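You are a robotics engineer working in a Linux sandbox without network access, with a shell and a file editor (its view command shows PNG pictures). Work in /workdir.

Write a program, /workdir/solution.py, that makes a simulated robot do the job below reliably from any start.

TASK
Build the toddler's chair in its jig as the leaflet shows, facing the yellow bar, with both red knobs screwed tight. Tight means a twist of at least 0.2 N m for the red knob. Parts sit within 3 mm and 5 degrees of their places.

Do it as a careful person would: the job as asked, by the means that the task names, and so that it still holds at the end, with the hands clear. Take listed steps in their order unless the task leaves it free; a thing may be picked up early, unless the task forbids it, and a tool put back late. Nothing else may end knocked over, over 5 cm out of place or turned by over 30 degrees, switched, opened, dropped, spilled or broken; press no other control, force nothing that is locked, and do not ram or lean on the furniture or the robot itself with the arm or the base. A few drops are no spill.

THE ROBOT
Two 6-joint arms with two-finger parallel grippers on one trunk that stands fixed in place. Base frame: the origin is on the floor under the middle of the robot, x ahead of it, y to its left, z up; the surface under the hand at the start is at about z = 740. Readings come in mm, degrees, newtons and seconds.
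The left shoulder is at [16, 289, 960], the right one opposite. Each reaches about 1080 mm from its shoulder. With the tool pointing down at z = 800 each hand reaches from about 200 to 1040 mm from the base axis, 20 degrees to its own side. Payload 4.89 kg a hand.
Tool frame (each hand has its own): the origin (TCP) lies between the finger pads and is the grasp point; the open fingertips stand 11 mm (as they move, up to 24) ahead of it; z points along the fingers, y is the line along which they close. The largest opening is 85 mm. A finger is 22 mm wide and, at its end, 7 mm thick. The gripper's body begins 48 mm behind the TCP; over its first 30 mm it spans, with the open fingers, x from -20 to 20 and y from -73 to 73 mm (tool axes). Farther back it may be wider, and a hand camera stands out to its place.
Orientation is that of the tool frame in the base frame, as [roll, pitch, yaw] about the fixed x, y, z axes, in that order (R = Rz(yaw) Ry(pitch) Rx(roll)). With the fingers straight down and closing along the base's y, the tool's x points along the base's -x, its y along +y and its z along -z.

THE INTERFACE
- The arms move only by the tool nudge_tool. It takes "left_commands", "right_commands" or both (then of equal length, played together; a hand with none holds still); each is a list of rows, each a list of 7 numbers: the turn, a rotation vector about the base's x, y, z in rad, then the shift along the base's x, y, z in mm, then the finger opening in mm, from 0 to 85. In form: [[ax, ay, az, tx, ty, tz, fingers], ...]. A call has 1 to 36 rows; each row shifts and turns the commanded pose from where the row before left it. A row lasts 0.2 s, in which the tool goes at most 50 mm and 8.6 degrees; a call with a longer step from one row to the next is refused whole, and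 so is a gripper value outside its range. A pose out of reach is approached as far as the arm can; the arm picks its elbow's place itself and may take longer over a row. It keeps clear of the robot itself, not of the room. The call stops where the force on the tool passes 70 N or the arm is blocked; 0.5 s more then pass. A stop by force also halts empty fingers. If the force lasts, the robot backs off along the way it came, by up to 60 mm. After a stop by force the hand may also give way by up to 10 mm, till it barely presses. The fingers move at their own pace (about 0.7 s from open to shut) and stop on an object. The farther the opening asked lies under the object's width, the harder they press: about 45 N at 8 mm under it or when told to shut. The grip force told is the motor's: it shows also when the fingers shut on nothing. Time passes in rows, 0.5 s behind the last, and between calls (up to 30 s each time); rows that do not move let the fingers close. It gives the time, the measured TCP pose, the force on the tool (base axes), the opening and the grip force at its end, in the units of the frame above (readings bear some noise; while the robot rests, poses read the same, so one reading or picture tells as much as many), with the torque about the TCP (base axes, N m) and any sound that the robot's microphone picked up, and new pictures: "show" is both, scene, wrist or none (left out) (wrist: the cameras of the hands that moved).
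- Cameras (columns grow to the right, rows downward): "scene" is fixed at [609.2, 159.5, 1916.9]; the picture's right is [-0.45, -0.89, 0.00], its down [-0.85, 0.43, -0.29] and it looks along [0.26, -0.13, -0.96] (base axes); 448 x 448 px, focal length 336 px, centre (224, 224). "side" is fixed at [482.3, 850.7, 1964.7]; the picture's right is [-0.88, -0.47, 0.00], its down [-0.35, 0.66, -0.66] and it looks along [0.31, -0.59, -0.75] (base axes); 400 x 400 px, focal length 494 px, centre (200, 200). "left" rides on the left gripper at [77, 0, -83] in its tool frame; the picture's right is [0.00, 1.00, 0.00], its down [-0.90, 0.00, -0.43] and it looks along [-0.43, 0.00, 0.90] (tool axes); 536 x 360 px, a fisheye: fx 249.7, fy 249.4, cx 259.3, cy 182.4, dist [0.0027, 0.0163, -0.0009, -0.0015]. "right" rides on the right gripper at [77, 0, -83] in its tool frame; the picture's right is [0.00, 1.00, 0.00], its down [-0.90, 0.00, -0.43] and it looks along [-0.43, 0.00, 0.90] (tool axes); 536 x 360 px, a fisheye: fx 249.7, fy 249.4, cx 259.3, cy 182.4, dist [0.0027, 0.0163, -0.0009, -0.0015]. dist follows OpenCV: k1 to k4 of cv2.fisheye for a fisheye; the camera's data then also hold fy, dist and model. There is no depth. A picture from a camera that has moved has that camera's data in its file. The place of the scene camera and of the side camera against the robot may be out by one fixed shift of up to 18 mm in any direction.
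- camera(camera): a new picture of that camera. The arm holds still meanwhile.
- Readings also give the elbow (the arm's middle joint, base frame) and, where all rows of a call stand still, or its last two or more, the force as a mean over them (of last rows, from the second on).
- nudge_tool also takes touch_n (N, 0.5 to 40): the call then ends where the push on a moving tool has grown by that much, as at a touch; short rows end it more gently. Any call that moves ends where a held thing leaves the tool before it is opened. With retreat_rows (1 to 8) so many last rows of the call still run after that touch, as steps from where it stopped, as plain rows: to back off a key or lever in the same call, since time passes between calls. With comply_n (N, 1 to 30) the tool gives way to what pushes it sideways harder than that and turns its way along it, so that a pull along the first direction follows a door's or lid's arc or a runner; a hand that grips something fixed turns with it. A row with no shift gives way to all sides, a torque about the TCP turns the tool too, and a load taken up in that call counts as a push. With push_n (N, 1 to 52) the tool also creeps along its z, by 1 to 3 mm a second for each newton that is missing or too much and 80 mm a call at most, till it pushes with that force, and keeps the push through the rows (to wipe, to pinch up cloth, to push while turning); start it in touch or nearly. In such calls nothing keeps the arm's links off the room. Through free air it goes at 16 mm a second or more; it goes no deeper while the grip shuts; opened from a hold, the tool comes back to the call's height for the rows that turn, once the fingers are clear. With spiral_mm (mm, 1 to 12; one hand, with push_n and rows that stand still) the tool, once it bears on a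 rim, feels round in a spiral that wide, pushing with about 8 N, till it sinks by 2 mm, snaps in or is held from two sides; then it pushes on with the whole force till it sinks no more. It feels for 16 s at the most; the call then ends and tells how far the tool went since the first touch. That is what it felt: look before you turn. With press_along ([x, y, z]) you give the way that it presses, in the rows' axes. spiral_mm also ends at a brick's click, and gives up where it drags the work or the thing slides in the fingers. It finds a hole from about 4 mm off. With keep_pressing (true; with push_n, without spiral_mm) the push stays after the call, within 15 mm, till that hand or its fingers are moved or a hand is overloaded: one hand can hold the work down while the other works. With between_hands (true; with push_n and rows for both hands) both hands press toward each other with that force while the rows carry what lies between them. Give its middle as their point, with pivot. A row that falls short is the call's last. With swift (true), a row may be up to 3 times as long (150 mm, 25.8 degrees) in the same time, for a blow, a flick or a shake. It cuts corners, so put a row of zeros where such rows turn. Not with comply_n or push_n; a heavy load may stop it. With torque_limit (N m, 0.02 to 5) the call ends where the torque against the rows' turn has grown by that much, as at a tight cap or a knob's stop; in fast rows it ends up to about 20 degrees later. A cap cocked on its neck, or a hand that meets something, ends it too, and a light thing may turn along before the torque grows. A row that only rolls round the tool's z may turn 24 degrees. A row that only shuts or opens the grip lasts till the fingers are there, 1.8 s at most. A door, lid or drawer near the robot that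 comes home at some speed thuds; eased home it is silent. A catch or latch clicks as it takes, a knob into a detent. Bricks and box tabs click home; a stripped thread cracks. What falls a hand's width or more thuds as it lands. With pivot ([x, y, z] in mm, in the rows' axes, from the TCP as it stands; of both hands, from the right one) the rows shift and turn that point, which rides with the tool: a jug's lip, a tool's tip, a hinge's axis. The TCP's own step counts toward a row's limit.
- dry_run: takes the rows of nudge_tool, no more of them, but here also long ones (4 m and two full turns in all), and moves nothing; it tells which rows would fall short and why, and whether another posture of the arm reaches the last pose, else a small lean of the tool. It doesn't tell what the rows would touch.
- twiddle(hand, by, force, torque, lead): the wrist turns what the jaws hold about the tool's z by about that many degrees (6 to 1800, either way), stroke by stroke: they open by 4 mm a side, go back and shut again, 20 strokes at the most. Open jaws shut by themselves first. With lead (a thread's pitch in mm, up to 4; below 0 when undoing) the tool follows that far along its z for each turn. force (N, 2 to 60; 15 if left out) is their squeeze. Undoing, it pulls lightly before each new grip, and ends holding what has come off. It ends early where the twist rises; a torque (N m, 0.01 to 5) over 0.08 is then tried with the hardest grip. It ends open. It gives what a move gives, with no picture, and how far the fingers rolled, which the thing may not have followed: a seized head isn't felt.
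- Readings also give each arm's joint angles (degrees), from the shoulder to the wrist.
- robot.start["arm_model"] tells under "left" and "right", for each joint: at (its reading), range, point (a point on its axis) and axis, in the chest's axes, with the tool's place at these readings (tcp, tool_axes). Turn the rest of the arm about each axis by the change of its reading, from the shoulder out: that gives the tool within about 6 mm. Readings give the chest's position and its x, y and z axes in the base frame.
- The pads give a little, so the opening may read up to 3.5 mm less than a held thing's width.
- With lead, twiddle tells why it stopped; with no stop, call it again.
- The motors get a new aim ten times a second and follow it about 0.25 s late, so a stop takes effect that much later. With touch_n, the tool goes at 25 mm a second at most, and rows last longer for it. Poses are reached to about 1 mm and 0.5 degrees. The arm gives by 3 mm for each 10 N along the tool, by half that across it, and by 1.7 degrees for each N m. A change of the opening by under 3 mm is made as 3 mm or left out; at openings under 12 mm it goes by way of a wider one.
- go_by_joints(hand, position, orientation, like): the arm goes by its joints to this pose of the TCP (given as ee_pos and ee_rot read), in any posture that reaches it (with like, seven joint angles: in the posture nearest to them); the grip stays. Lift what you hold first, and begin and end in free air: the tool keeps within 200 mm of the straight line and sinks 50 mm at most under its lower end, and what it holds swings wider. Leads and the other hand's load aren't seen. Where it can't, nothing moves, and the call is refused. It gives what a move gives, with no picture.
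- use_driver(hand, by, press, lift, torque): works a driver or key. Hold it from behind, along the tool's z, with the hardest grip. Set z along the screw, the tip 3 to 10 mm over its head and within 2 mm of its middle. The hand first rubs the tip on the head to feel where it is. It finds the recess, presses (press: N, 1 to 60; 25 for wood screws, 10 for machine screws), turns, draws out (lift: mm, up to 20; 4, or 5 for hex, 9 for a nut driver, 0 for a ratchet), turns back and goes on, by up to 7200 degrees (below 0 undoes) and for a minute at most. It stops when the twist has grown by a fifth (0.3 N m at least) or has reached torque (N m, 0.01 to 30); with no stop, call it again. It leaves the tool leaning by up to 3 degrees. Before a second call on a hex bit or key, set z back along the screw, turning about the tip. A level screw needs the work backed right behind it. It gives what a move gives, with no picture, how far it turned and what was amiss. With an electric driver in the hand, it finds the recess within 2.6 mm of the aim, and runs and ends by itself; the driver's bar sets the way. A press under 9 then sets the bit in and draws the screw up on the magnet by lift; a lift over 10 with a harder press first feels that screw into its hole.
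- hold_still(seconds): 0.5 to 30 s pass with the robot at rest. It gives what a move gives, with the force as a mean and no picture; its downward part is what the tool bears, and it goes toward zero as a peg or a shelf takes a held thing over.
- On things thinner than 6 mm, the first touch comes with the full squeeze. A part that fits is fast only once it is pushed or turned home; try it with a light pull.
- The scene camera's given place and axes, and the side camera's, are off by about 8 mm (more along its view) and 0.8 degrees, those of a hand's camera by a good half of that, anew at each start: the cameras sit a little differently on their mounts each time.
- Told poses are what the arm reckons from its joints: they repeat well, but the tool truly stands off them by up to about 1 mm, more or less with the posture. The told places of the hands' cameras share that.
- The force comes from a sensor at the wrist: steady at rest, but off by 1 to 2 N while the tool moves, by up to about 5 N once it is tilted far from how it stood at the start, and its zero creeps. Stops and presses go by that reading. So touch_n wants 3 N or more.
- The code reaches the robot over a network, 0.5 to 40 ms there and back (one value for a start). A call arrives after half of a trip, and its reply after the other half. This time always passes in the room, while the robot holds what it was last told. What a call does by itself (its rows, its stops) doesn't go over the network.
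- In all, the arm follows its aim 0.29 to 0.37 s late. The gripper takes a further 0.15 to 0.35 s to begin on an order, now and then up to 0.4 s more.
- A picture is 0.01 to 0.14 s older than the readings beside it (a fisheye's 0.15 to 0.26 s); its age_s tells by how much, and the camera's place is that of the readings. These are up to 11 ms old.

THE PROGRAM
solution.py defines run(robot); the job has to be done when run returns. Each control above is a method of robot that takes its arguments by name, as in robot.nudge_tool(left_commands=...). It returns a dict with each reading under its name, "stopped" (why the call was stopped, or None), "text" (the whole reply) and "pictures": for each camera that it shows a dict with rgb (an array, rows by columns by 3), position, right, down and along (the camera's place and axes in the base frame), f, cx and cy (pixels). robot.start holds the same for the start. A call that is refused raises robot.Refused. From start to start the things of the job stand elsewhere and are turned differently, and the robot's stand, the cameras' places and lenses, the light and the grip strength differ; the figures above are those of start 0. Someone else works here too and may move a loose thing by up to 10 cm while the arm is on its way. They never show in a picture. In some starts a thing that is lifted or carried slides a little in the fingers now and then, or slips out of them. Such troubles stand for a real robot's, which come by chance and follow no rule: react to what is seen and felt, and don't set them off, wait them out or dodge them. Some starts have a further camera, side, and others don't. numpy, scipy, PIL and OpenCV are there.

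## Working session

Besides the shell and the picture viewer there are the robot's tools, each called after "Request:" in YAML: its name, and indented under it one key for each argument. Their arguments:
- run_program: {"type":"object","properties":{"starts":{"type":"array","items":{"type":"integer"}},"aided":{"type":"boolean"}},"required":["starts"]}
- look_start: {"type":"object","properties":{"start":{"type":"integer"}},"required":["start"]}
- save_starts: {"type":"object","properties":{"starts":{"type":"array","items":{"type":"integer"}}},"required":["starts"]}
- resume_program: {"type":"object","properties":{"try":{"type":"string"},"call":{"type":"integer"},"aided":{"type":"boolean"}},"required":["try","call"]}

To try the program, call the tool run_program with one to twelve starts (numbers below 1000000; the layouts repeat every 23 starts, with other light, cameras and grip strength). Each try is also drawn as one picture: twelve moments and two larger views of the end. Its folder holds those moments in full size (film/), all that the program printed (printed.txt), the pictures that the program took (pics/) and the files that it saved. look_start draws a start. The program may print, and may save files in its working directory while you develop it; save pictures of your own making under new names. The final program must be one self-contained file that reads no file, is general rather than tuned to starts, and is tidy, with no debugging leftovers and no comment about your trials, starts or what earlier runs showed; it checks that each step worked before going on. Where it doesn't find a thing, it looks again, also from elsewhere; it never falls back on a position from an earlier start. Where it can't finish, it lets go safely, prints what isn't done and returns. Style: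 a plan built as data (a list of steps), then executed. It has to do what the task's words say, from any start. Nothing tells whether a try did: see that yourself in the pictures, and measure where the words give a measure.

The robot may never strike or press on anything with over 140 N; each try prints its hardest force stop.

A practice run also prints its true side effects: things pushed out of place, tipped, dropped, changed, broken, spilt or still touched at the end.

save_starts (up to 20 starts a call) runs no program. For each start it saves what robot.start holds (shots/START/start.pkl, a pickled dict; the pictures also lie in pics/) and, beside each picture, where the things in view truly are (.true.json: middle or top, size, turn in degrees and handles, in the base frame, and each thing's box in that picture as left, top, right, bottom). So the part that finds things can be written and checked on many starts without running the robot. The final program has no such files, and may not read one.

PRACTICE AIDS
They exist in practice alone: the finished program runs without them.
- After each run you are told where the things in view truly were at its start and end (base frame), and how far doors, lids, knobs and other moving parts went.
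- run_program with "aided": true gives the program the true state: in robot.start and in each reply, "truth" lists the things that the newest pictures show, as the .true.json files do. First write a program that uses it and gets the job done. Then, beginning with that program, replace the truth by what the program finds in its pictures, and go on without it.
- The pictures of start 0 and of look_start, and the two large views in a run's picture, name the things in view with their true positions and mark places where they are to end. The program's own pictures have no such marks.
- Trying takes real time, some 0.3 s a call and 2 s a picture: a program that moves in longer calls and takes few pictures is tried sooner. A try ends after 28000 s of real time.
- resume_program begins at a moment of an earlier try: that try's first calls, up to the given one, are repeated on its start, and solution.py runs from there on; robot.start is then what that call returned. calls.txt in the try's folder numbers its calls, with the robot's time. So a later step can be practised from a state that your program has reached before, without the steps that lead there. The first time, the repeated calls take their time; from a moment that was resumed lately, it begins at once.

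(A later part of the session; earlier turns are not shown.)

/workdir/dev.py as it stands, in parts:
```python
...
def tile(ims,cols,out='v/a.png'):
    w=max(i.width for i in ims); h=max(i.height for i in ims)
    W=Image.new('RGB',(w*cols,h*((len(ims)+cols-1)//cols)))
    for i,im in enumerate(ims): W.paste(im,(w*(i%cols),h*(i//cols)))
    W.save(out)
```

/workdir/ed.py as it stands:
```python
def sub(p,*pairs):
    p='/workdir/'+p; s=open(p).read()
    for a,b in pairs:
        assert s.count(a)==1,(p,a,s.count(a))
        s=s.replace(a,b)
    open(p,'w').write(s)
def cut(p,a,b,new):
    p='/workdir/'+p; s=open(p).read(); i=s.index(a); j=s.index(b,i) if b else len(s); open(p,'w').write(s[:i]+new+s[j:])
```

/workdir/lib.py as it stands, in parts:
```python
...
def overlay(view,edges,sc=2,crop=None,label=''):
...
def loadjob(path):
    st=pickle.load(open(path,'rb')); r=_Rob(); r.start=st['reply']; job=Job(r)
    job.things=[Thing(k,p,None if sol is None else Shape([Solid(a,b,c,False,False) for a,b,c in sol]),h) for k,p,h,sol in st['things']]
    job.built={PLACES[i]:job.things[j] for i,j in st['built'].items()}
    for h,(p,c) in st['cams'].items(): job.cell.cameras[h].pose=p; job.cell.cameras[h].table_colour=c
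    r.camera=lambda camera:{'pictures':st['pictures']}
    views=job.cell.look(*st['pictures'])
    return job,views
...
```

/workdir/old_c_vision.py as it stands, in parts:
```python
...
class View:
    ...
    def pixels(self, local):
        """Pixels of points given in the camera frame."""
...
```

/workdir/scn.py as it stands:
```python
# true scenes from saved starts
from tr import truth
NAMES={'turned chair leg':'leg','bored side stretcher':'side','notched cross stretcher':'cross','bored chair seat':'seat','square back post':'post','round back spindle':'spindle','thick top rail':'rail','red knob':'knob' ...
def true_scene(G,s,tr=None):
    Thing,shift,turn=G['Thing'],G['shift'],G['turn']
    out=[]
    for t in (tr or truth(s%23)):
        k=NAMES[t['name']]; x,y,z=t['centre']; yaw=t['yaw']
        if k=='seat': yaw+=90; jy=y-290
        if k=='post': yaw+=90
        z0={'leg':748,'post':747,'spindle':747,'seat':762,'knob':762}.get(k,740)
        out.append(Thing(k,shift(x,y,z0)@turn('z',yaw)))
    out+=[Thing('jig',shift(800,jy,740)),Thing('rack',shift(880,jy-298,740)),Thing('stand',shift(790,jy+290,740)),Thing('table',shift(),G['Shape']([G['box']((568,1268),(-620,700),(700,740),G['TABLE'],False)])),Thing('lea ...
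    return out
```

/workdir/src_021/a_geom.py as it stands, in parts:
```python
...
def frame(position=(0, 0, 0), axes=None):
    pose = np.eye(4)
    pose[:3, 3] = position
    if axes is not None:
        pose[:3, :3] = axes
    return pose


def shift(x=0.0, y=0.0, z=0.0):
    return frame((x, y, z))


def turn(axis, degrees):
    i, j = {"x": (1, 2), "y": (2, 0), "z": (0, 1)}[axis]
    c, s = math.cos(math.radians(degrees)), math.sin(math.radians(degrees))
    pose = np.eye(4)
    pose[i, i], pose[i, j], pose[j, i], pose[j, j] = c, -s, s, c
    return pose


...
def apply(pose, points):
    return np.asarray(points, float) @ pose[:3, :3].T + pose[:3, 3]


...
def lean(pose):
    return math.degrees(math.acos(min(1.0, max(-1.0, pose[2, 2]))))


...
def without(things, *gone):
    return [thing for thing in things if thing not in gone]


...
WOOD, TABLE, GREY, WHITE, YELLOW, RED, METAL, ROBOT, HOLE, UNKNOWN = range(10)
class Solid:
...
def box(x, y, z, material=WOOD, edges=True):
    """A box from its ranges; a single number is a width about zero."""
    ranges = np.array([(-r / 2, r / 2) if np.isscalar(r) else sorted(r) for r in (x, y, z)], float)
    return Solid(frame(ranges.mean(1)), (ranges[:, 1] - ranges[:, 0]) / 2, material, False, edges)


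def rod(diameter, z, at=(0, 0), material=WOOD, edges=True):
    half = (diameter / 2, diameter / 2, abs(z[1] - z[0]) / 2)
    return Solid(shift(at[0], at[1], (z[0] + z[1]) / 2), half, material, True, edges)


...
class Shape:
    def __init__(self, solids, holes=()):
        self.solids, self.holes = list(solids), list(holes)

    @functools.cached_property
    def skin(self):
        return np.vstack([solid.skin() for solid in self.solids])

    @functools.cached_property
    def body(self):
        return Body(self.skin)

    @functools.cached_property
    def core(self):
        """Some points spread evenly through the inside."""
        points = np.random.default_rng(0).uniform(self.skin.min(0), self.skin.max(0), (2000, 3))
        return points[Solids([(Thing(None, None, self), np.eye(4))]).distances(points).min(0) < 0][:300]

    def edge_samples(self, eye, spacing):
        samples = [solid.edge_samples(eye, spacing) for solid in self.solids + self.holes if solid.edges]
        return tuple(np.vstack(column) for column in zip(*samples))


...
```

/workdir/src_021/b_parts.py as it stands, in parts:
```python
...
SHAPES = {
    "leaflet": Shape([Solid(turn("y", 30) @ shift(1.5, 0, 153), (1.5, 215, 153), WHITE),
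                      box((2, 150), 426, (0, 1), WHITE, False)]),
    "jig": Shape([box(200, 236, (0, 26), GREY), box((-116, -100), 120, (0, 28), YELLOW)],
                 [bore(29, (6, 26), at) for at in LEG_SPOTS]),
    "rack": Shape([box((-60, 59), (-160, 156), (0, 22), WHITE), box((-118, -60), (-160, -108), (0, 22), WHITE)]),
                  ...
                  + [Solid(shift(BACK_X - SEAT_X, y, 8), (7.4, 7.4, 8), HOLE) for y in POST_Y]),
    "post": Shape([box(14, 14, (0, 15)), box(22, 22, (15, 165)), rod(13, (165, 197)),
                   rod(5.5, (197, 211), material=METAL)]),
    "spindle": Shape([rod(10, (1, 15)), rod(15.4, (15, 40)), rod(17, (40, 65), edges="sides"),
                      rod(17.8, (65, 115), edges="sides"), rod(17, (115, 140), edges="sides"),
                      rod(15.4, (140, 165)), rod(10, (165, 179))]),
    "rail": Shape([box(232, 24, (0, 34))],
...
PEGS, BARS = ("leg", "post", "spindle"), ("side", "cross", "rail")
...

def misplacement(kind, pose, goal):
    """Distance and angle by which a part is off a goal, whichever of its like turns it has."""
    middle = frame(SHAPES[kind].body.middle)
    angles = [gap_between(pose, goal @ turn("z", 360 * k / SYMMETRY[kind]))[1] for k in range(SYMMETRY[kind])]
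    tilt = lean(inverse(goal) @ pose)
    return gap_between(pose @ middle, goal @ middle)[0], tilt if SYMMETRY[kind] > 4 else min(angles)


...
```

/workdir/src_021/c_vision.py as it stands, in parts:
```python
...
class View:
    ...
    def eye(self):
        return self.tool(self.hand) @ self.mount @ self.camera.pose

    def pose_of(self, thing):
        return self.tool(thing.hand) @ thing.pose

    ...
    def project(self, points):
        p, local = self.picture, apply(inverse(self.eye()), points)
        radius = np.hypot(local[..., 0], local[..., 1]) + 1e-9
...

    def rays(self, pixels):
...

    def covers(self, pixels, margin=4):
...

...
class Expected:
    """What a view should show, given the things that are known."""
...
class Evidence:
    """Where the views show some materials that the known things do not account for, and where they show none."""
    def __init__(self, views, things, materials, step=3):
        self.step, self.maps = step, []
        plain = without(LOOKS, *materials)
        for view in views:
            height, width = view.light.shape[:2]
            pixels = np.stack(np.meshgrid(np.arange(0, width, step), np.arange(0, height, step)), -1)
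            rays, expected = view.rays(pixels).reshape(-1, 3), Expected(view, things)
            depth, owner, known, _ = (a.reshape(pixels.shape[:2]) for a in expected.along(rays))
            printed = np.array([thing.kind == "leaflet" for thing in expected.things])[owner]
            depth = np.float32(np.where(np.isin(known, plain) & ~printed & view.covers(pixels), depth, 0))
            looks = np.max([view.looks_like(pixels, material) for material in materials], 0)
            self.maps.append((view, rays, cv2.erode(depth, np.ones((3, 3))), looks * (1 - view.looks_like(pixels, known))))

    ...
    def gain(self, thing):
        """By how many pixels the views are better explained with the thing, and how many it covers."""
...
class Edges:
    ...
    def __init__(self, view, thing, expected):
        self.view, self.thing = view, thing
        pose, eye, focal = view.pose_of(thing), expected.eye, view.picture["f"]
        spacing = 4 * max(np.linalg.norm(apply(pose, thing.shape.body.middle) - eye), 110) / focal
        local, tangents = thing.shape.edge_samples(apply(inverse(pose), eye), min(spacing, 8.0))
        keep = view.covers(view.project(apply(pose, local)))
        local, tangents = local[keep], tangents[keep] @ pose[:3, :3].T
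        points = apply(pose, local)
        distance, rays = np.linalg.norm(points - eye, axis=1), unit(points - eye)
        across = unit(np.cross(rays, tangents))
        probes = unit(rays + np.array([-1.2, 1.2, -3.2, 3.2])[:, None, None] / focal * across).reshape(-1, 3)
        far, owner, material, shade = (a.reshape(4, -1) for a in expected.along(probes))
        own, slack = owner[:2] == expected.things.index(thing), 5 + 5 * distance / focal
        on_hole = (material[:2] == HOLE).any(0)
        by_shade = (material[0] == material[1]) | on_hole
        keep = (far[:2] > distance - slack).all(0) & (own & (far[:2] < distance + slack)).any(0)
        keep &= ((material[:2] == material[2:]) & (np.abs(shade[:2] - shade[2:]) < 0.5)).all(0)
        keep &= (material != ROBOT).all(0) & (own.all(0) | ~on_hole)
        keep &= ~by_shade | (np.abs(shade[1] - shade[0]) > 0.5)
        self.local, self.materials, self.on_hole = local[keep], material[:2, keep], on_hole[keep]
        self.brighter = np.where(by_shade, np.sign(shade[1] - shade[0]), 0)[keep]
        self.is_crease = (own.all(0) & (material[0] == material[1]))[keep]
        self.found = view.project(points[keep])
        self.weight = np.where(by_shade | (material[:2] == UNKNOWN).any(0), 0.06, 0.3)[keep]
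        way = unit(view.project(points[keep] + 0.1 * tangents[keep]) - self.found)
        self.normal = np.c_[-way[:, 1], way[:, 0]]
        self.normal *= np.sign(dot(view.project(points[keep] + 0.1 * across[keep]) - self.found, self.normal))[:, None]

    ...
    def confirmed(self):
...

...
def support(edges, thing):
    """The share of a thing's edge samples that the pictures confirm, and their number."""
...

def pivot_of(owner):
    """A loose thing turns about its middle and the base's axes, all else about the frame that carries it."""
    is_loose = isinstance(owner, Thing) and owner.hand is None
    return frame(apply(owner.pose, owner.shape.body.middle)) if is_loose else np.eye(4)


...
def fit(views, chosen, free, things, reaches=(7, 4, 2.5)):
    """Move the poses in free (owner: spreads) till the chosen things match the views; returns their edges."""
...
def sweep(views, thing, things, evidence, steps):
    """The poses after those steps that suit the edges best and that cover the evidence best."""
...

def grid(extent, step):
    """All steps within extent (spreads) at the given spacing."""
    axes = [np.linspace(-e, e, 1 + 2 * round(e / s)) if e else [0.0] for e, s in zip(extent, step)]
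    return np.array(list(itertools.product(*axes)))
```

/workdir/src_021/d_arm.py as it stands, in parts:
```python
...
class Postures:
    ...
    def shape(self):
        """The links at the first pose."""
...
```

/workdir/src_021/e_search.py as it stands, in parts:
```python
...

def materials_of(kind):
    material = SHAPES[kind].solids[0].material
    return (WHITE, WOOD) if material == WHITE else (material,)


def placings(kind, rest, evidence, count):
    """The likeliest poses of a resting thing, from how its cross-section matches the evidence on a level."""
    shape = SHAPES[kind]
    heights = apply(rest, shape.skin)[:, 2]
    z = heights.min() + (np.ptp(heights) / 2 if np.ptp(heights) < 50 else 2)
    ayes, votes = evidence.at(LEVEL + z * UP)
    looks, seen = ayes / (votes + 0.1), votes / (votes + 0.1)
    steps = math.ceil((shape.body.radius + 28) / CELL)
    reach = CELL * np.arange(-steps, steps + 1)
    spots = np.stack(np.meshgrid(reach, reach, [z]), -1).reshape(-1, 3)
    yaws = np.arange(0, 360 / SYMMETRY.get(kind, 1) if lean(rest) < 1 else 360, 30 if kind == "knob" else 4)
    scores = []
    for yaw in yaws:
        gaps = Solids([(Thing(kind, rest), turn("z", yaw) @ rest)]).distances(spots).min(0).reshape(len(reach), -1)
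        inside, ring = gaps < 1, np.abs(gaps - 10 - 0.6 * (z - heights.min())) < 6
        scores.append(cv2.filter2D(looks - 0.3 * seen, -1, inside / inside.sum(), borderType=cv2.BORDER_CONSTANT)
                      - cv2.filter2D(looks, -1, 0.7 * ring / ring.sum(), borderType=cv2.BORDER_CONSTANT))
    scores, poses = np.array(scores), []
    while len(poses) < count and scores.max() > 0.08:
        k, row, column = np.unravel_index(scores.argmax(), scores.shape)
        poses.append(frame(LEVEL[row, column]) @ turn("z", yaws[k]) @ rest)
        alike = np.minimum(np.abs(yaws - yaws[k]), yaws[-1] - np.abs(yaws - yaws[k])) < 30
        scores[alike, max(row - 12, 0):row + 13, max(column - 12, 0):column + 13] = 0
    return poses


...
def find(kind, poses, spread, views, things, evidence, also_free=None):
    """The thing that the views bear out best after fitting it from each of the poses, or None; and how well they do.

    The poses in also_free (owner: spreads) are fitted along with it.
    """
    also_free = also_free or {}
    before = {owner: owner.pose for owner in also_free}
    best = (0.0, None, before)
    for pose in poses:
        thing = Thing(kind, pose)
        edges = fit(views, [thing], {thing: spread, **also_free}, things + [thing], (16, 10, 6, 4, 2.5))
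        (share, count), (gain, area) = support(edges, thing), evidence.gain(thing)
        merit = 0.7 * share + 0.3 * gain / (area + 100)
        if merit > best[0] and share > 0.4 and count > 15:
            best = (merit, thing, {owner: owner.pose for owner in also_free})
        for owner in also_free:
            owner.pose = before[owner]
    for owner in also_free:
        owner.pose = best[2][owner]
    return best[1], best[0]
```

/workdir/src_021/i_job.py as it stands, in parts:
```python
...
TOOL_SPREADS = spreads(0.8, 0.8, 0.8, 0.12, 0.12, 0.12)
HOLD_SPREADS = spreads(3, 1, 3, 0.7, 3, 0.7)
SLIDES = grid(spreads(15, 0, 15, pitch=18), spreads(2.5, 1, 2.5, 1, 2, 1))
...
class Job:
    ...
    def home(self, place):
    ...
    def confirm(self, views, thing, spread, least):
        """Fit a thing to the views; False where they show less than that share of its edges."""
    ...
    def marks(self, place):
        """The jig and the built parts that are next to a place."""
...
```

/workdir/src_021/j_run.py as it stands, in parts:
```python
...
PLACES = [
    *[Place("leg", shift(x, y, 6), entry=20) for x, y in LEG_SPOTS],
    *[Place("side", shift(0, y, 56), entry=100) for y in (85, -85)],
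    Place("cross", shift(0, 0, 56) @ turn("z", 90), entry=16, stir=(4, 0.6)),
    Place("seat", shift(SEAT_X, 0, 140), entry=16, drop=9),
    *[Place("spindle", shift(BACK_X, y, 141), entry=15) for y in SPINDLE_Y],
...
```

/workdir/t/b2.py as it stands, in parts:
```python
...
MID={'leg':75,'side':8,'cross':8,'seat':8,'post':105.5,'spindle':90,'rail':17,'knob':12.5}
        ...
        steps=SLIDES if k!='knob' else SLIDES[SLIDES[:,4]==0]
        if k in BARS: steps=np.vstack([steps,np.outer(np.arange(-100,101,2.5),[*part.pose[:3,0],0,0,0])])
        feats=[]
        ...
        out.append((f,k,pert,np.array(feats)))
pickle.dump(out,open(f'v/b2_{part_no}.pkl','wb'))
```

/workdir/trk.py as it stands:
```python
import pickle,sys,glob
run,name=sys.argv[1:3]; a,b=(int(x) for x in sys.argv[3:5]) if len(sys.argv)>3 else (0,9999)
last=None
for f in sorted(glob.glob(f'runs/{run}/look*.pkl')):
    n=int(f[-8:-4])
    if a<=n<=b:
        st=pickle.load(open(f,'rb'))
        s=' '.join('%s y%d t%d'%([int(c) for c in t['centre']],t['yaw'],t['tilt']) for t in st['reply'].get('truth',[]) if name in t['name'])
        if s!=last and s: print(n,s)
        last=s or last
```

View /workdir/v/a.png

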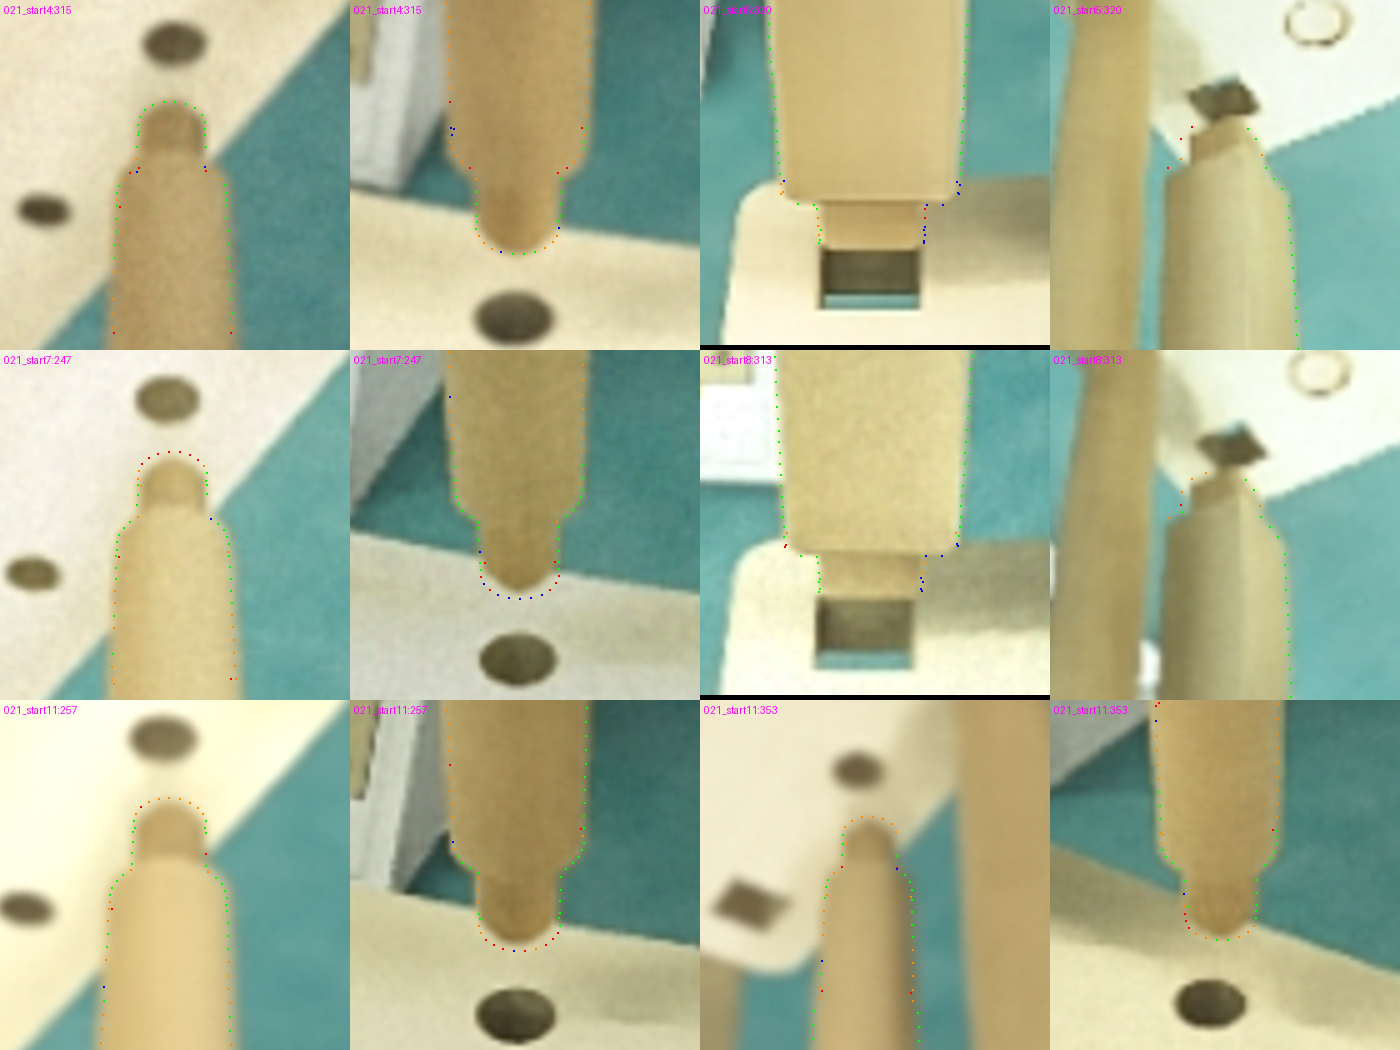

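```bash
cd /workdir && python - <<'E'
from ed import *
sub('src/b_parts.py',
('''    "post": Shape([box(14, 14, (0, 15)), box(22, 22, (15, 165)), rod(13, (165, 197)),
                   rod(5.5, (197, 211), material=METAL)]),
    "spindle": Shape([rod(10, (1, 15)), rod(15.4, (15, 40)), rod(17, (40, 65), edges="sides"),
                      rod(17.8, (65, 115), edges="sides"), rod(17, (115, 140), edges="sides"),
                      rod(15.4, (140, 165)), rod(10, (165, 179))]),''',
'''    "post": Shape([box(11, 11, (0, 2.5), edges=False), box(14, 14, (2.5, 15)), box(22, 22, (15, 165)),
                   rod(13, (165, 197)), rod(5.5, (197, 211), material=METAL)]),
    "spindle": Shape([rod(6, (0, 180), edges=False), rod(10, (2.5, 177.5)), rod(15.4, (15, 165)),
                      rod(17, (40, 140), edges="sides"), rod(17.8, (65, 115), edges="sides")]),'''))
sub('src/a_geom.py',
('''    @functools.cached_property
    def core(self):''','''    @functools.cached_property
    def axis(self):
        """The direction in which it is longest."""
        return np.eye(3)[np.ptp(self.skin, axis=0).argmax()]

    @functools.cached_property
    def core(self):'''))
sub('src/c_vision.py',
('''        self.is_crease = (own''','''        self.at_end = np.abs(tangents[keep] @ pose[:3, :3] @ thing.shape.axis) < 0.5
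        self.is_crease = (own'''),
('''def pivot_of(owner):''','''def merit_of(edges, thing, evidence):
    """How well a fitted thing is borne out: by all its edges, by those across its length and by the colour inside."""
    share, (gain, area) = support(edges, thing)[0], evidence.gain(thing)
    ends = np.concatenate([e.confirmed()[e.at_end] for e in edges if e.thing is thing] + [[]])
    return 0.5 * share + 0.2 * (ends.sum() + 2) / (len(ends) + 4) + 0.3 * gain / (area + 100)


def pivot_of(owner):'''),
('''def grid(extent, step):''','''def relocate(views, thing, things, spread, steps):
    """Fit a thing from its pose, or from a better one that lies some steps or some way along its length off.

    Returns the share of its edges that the views confirm.
    """
    evidence = Evidence(views, without(things, thing), materials_of(thing.kind), 2)

    def attempt(pose, handicap=0.02):
        thing.pose = pose
        edges = fit(views, [thing], {thing: spread}, things)
        return merit_of(edges, thing, evidence) - handicap, support(edges, thing)[0], thing.pose

    swept = sweep(views, thing, things, evidence, steps)
    best = max(attempt(thing.pose, 0), *map(attempt, swept), key=lambda result: result[0])
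    count = 12 if thing.kind in BARS else 2 if thing.kind in PEGS else 0
    along = [best[2] @ frame(7.5 * k * thing.shape.axis) for k in range(-count, count + 1) if k]
    _, share, thing.pose = max([best, *map(attempt, along)], key=lambda result: result[0])
    return share


def grid(extent, step):'''))
cut('src/e_search.py','def materials_of(kind):','def placings','')
sub('src/b_parts.py',('def misplacement(','''def materials_of(kind):
    material = SHAPES[kind].solids[0].material
    return (WHITE, WOOD) if material == WHITE else (material,)


def misplacement('''))
sub('src/e_search.py',('''        (share, count), (gain, area) = support(edges, thing), evidence.gain(thing)
        merit = 0.7 * share + 0.3 * gain / (area + 100)
''','''        (share, count), merit = support(edges, thing), merit_of(edges, thing, evidence)
'''))
s=open('t/b2.py').read()
i=s.index("        if k in BARS"); j=s.index("pickle.dump")
s=s[:i]+'''        t=time.time(); sh=relocate(views,part,job.things,HOLD_SPREADS*((1,1,1,0,0,0) if k=='knob' else 1),steps)
        B=views[0].pose_of(part); e=apply(B,(0,0,MID[k]))-(c-jt+jig[:3,3])
        if np.hypot(*e[:2])>2.5 or abs(e[2])>4.5 or abs(lean(B)-tilt)>2.5 or sh<0.6: print(f[9:-4],k,pert,'%.2f'%sh,e.round(0),round(lean(B)-tilt),'%.1fs'%(time.time()-t),flush=True)
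'''
open('t/b2.py','w').write(s)
E
time (./py t/b2.py 0 & ./py t/b2.py 1; wait)
```

```text
start13/look0180 cross 1 0.88 [  1. -18.  -0.] 1 2.4s
start7/look0219 seat 1 0.49 [-4. -7.  2.] -1 1.1s
start8/look0191 cross 0 0.88 [  0. -21.  -0.] 0 2.7s
start8/look0191 cross 1 0.89 [  0. -21.  -0.] 0 2.6s
real	3m56.116s
user	7m8.906s
sys	0m19.935s
```

```bash
cd /workdir && cat > t/v3.py <<'E'
from lib import *
import sys
ims=[]
for f in sys.argv[1:]:
    job,views=loadjob('runs/'+f.split(':')[0]+'/look%04d.pkl'%int(f.split(':')[1]))
    part=next(t for t in job.things if t.hand)
    place=min([p for p in PLACES if p.kind==part.kind and p not in job.built],key=lambda p:np.linalg.norm((job.home(p)-views[0].pose_of(part))[:2,3]))
    free={o:TOOL_SPREADS for o in views[0].offsets.values()}
    fit(views,job.marks(place),free,job.things,(5,3)); ev=Evidence(views,without(job.things,part),materials_of(part.kind),2)
    for k in (0,1):
        if k: relocate(views,part,job.things,HOLD_SPREADS,SLIDES)
        E=fit(views,[part],{part:HOLD_SPREADS},job.things); ends=np.concatenate([e.confirmed()[e.at_end] for e in E])
        print(merit_of(E,part,ev),support(E,part),ends.sum(),len(ends),ev.gain(part))
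        ims+=[overlay(v,E,1.3,None,f) for v in views]
tile(ims,2)
E
./py t/v3.py 021_start8:191
```

```text
0.7854915841248411 (np.float64(0.7945205479452054), 143) 13 27 (np.float32(10508.0), 10716)
0.8280366271225981 (np.float64(0.8527131782945736), 126) 9 16 (np.float32(10399.365), 10596)
```

View /workdir/v/a.png

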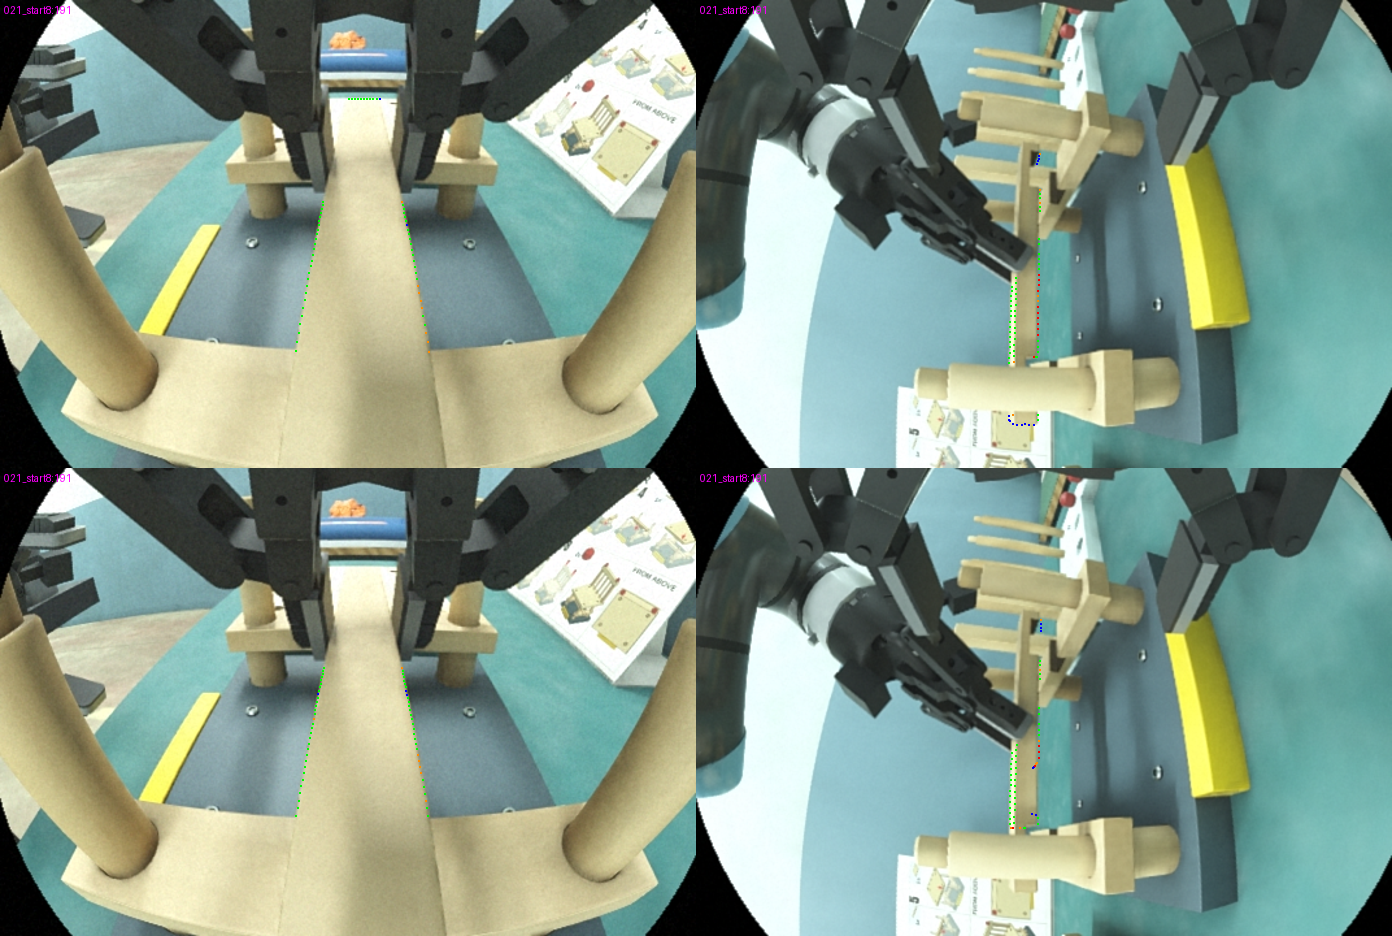

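```bash
cd /workdir && python - <<'E'
from ed import *
sub('src/b_parts.py',('''(1.5, 215, 153), WHITE),
''','''(1.5, 215, 153), WHITE),
                      Solid(turn("y", 30) @ shift(1.3, 0, 153), (1.5, 200, 138), UNKNOWN, edges=False),
'''))
sub('src/c_vision.py',
('''            depth, owner, known, _ = (a.reshape(pixels.shape[:2]) for a in expected.along(rays))
            printed = np.array([thing.kind == "leaflet" for thing in expected.things])[owner]
            depth = np.float32(np.where(np.isin(known, plain) & ~printed & view.covers(pixels), depth, 0))''',
'''            depth, _, known, _ = (a.reshape(pixels.shape[:2]) for a in Expected(view, things).along(rays))
            depth = np.float32(np.where(np.isin(known, plain) & view.covers(pixels), depth, 0))'''),
("            rays, expected = view.rays(pixels).reshape(-1, 3), Expected(view, things)\n","            rays = view.rays(pixels).reshape(-1, 3)\n"),
("0.2 * (ends.sum() + 2) / (len(ends) + 4)","0.2 * ends.sum() / (len(ends) + 8)"),
("    def attempt(pose, handicap=0.02):","    def attempt(pose, handicap):"),
('''    best = max(attempt(thing.pose, 0), *map(attempt, swept), key=lambda result: result[0])
    count = 12 if thing.kind in BARS else 2 if thing.kind in PEGS else 0
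    along = [best[2] @ frame(7.5 * k * thing.shape.axis) for k in range(-count, count + 1) if k]
    _, share, thing.pose = max([best, *map(attempt, along)], key=lambda result: result[0])
''','''    best = max(attempt(thing.pose, 0), *(attempt(pose, 0.02) for pose in swept), key=lambda result: result[0])
    count = 12 if thing.kind in BARS else 2 if thing.kind in PEGS else 0
    along = [attempt(best[2] @ frame(7.5 * k * thing.shape.axis), 0.05) for k in range(-count, count + 1) if k]
    _, share, thing.pose = max([best, *along], key=lambda result: result[0])
'''))
E
time (./py t/b2.py 0 & ./py t/b2.py 1; wait)
```

```text
start7/look0219 seat 1 0.50 [-3. -6.  2.] -1 1.1s
real	4m20.022s
user	7m51.798s
sys	0m21.707s
```

```bash
cd /workdir && python trk.py 021_start17 knob 440 640; grep -n "knob" runs/021_start17/log.txt | sed -n '/MISHAP the knob does not stay/,$p' | cut -c1-130 | head -16; cat > t/k2.py <<'E'
from lib import *
import sys
run=sys.argv[1]; a,b=int(sys.argv[2]),int(sys.argv[3]); c=np.array(eval(sys.argv[4])); ims=[]
for f in sorted(glob.glob(f'runs/{run}/look*.pkl')):
    if a<=int(f[-8:-4])<=b:
        job,views=loadjob(f)
        for v in views:
            p=v.project(c); d=np.linalg.norm(v.eye()[:3,3]-c); r=int(max(14,float(sys.argv[5])*250/d))
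            if v.covers(p): ims.append(overlay(v,[],110/r,[int(p[0]-r),int(p[1]-r),int(p[0]+r),int(p[1]+r)],'%s %d'%(f[-8:-4],d)))
tile(ims[:12],6)
E
./py t/k2.py 021_start17 455 490 "(734,-60,754)" 30
```

```text
443 [875, -315, 774] y-90 t0 [899, 194, 1120] y-86 t1
446 [875, -315, 774] y-90 t0 [900, 195, 1118] y-85 t13
449 [875, -315, 774] y-90 t0 [900, 196, 1117] y-85 t16
452 [875, -315, 774] y-90 t0 [899, 196, 1117] y-79 t35
462 [875, -315, 774] y-90 t0 [734, -60, 754] y64 t139
499 [900, 194, 1119] y-90 t1 [734, -60, 754] y64 t139
502 [900, 197, 1117] y-90 t2 [734, -60, 754] y64 t139
507 [901, 196, 1098] y-90 t0 [734, -60, 754] y64 t139
599:MISHAP the knob does not stay over its place
609:  confirm knob False 0.00/79 [689. -89. 740.] rpy[  0.   0. -30.]
610:MISHAP the knob does not lie where it was put
638:  confirm knob True 0.91/282 [ 874.8 -316.   762. ] rpy[ 0.  0. -0.]
639:  confirm knob False 0.00/275 [689. -89. 740.] rpy[  0.   0. -30.]
654:  find knob 1 0.00 None
655:  find knob 20 0.81 [737.5 -56.1 766.1] rpy[-158.1  -23.5  178.9]
656:  search knob [737.5 -56.1 766.1] rpy[-158.1  -23.5  178.9]
658:STEP fit a knob call 487 real 1197 cpu 139 cams ['[-3.   2.7 -3. ] rpy[-0.3  0.1 -0.1]', '[ 2.1 -2.3  0.6] rpy[-0.1 -0.  -0.4]
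659:  take knob right  score 5.4 [ 874.8 -316.   762. ] rpy[ 0.  0. -0.] way [-0.75 -0.43  0.5 ] goal [ 900.   195.7 1086. ] rpy[ 
663:  confirm knob True 0.62/82 [ 875.3 -315.5  762. ] rpy[ 0.  0. -0.]
673:  gauge knob ['0.72/69', '0.76/67'] vs home [-0.1 -1.2 21.3] rpy[ 2.3 -1.8  0. ] hold [14.1 -0.5 20.6] rpy[ 142.6  -47.  -132.
676:  gauge knob ['0.72/91', '0.62/73'] vs home [-0.4  0.9 18.8] rpy[-0.1  0.8  0.1] hold [14.1 -0.3 20.9] rpy[ 142.3  -47.6 -132.
681:  gauge knob ['0.78/88', '0.76/69'] vs home [-0.   0.4  0.7] rpy[ 1.  -0.8  0.2] hold [13.7 -0.1 21.3] rpy[ 143.6  -47.  -132.
688:STEP fit a knob call 511 real 1247 cpu 143 cams ['[-3.1  2.6 -3.2] rpy[-0.4  0.1 -0.1]', '[ 2.2 -2.3  0.7] rpy[-0.  -0.1 -0.3]
689:MISHAP no knob can be had
```

View /workdir/v/a.png

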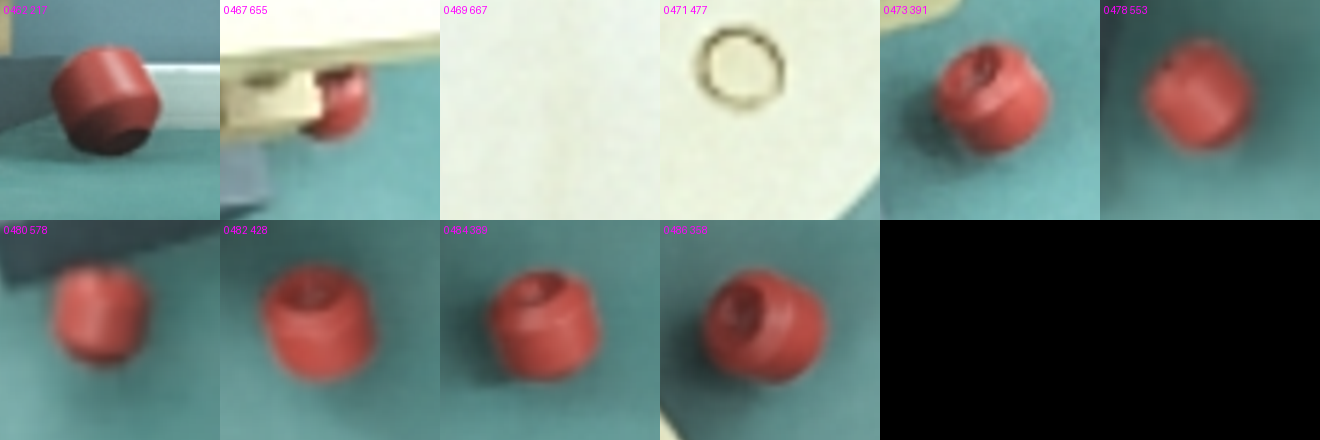

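```bash
cd /workdir && ls && wc -l src/*.py && cat build.py && cat hooks.py && cat ed.py
```

```text
base.py
build.py
dev.py
dimfit.py
ed.py
geo1.py
geo2.py
hooks.py
ins.py
lg.sh
lib.py
m0.pkl
mont.py
old_c_vision.py
pics
probe.py
py
runs
scn.py
shots
solution.py
src
src_020
src_021
start0
t
tr.py
trk.py
v
  288 src/a_geom.py
   99 src/b_parts.py
  349 src/c_vision.py
   63 src/d_arm.py
  111 src/e_search.py
   81 src/f_grasp.py
  242 src/g_plan.py
   85 src/h_cell.py
  476 src/i_job.py
   45 src/j_run.py
 1839 total
import glob,sys
parts=[open(f).read() for f in sorted(glob.glob('/workdir/src/[a-y]_*.py'))]
parts+=[open(f).read() for f in sys.argv[1:]]
open('/workdir/solution.py','w').write(''.join(parts))


# ---- development hooks ----
import pickle, time, traceback
_LOG = open("log.txt", "w"); _N = [0]; _T0 = time.time()
np.set_printoptions(suppress=True, linewidth=200, precision=2)
def say(*a):
    _LOG.write(" ".join(str(x) for x in a) + "\n"); _LOG.flush()
def pstr(P): return "%s rpy%s" % (P[:3, 3].round(1), Rotation.from_matrix(P[:3, :3]).as_euler("xyz", degrees=True).round(1))
def _wrap(cls, name, after=None, before=None):
    f = getattr(cls, name)
    def g(self, *a, **k):
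        if before: before(self, *a, **k)
        r = f(self, *a, **k)
        if after: after(self, r, *a, **k)
        return r
    setattr(cls, name, g)
def _play(self, r, hand, poses, **k):
    L = self.reply; _N[0] += -(-len(poses) // 36)
    say("    #%d %.0fs" % (_N[0], L["time"]), hand[0], len(poses), k or "", pstr(self.tool(hand)), "dev", (self.tool(hand) - poses[-1])[:3, 3].round(1), np.degrees(rotation_between(poses[-1], self.tool(hand))).round(2), "F", L[hand + "_contact_force"], "T", L[hand + "_ft_torque"], "g", L[hand + "_finger_gap"], (r or "")[:90], L.get("heard", ""))
_wrap(Cell, "play", _play)
_JOB = []
def _look(self, views, *hands):
    _N[0] += len(hands); job = _JOB[0]
    state = dict(things=[(t.kind, t.pose.copy(), t.hand, None if t.kind in SHAPES else [(s.pose, s.half, s.material) for s in t.shape.solids]) for t in job.things],
                 built={PLACES.index(p): job.things.index(t) for p, t in job.built.items()},
                 cams={h: (c.pose, c.table_colour) for h, c in self.cameras.items()},
                 reply={k: v for k, v in self.reply.items() if k not in ("pictures", "text")},
                 pictures={v.hand: v.picture for v in views})
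    pickle.dump(state, open("look%04d.pkl" % _N[0], "wb"))
    say("    look%04d" % _N[0], hands)
_wrap(Cell, "look", _look)
_wrap(Job, "__init__", lambda self, r, robot: _JOB.append(self))
_support = support
_LAST = []
def support(edges, thing):
    r = _support(edges, thing); _LAST[:] = (_LAST + ["%.2f/%d" % r])[-2:]; return r
_wrap(Job, "gauge", lambda self, r, part, place: say("  gauge", part.kind, _LAST, "vs home", pstr(inverse(self.home(place)) @ r), "hold", pstr(part.pose), "offs", [o.pose[:3, 3].round(1) for o in self.cell.last_views["left"].offsets.values()]))
_wrap(Job, "confirm", lambda self, r, views, thing, sp, least: say("  confirm", thing.kind, r, _LAST[-1], pstr(thing.pose)))
_wrap(Job, "search", lambda self, r, kind, views, known: say("  search", kind, r and pstr(r.pose)))
_find = find
def find(kind, poses, *a):
    r = _find(kind, poses, *a); say("  find", kind, len(poses), "%.2f" % r[1], r[0] and pstr(r[0].pose)); return r
_wrap(Cell, "rest", lambda self, r, s: _N.__setitem__(0, _N[0] + 1))
_route = Room.route
def route(self, start, goal, opening, load=None, persist=True):
    t = time.process_time(); r = _route(self, start, goal, opening, load, persist); t = time.process_time() - t
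    if t > 3 or (r is None and persist): say("  route %.0fs" % t, r and len(r), pstr(start), pstr(goal))
    return r
Room.route = route
_wrap(Job, "take", None, lambda self, t: say("  take", t.part.kind, t.hand, "rough" * t.grasps.rough, "score %.1f" % t.score, pstr(t.part.pose), "way", t.way, "goal", pstr(t.goal)))
_wrap(Job, "insert", lambda self, r, *a: say("  insert", r))
_is_at = Job.is_at
def _at(pose, goal, kind):
    r = _is_at(pose, goal, kind)
    if gap_between(pose, goal)[0] < 30: say("  is_at", r, _LAST[-1], pstr(inverse(goal) @ pose)); return r
Job.is_at = staticmethod(_at)
_wrap(Job, "watch", lambda self, r, *a: say("  watching"))
def _step(step):
    def action(job, *a):
        if not (a and a[0] in (job.tight if "tighten" in step.name else job.built)): say("STEP", step.name, "call", _N[0], "real %.0f cpu %.0f" % (time.time() - _T0, time.process_time()), "cams", [pstr(c.pose) for c in job.cell.cameras.values()])
        try: return step.action(job, *a)
        except Mishap as m: say("MISHAP", m); raise
        except Exception: say("CRASH", traceback.format_exc()); raise
    return Step(step.name, action, step.arguments)
PLAN[:] = [_step(s) for s in PLAN]
def sub(p,*pairs):
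    p='/workdir/'+p; s=open(p).read()
    for a,b in pairs:
        assert s.count(a)==1,(p,a,s.count(a))
        s=s.replace(a,b)
    open(p,'w').write(s)
def cut(p,a,b,new):
    p='/workdir/'+p; s=open(p).read(); i=s.index(a); j=s.index(b,i) if b else len(s); open(p,'w').write(s[:i]+new+s[j:])
```

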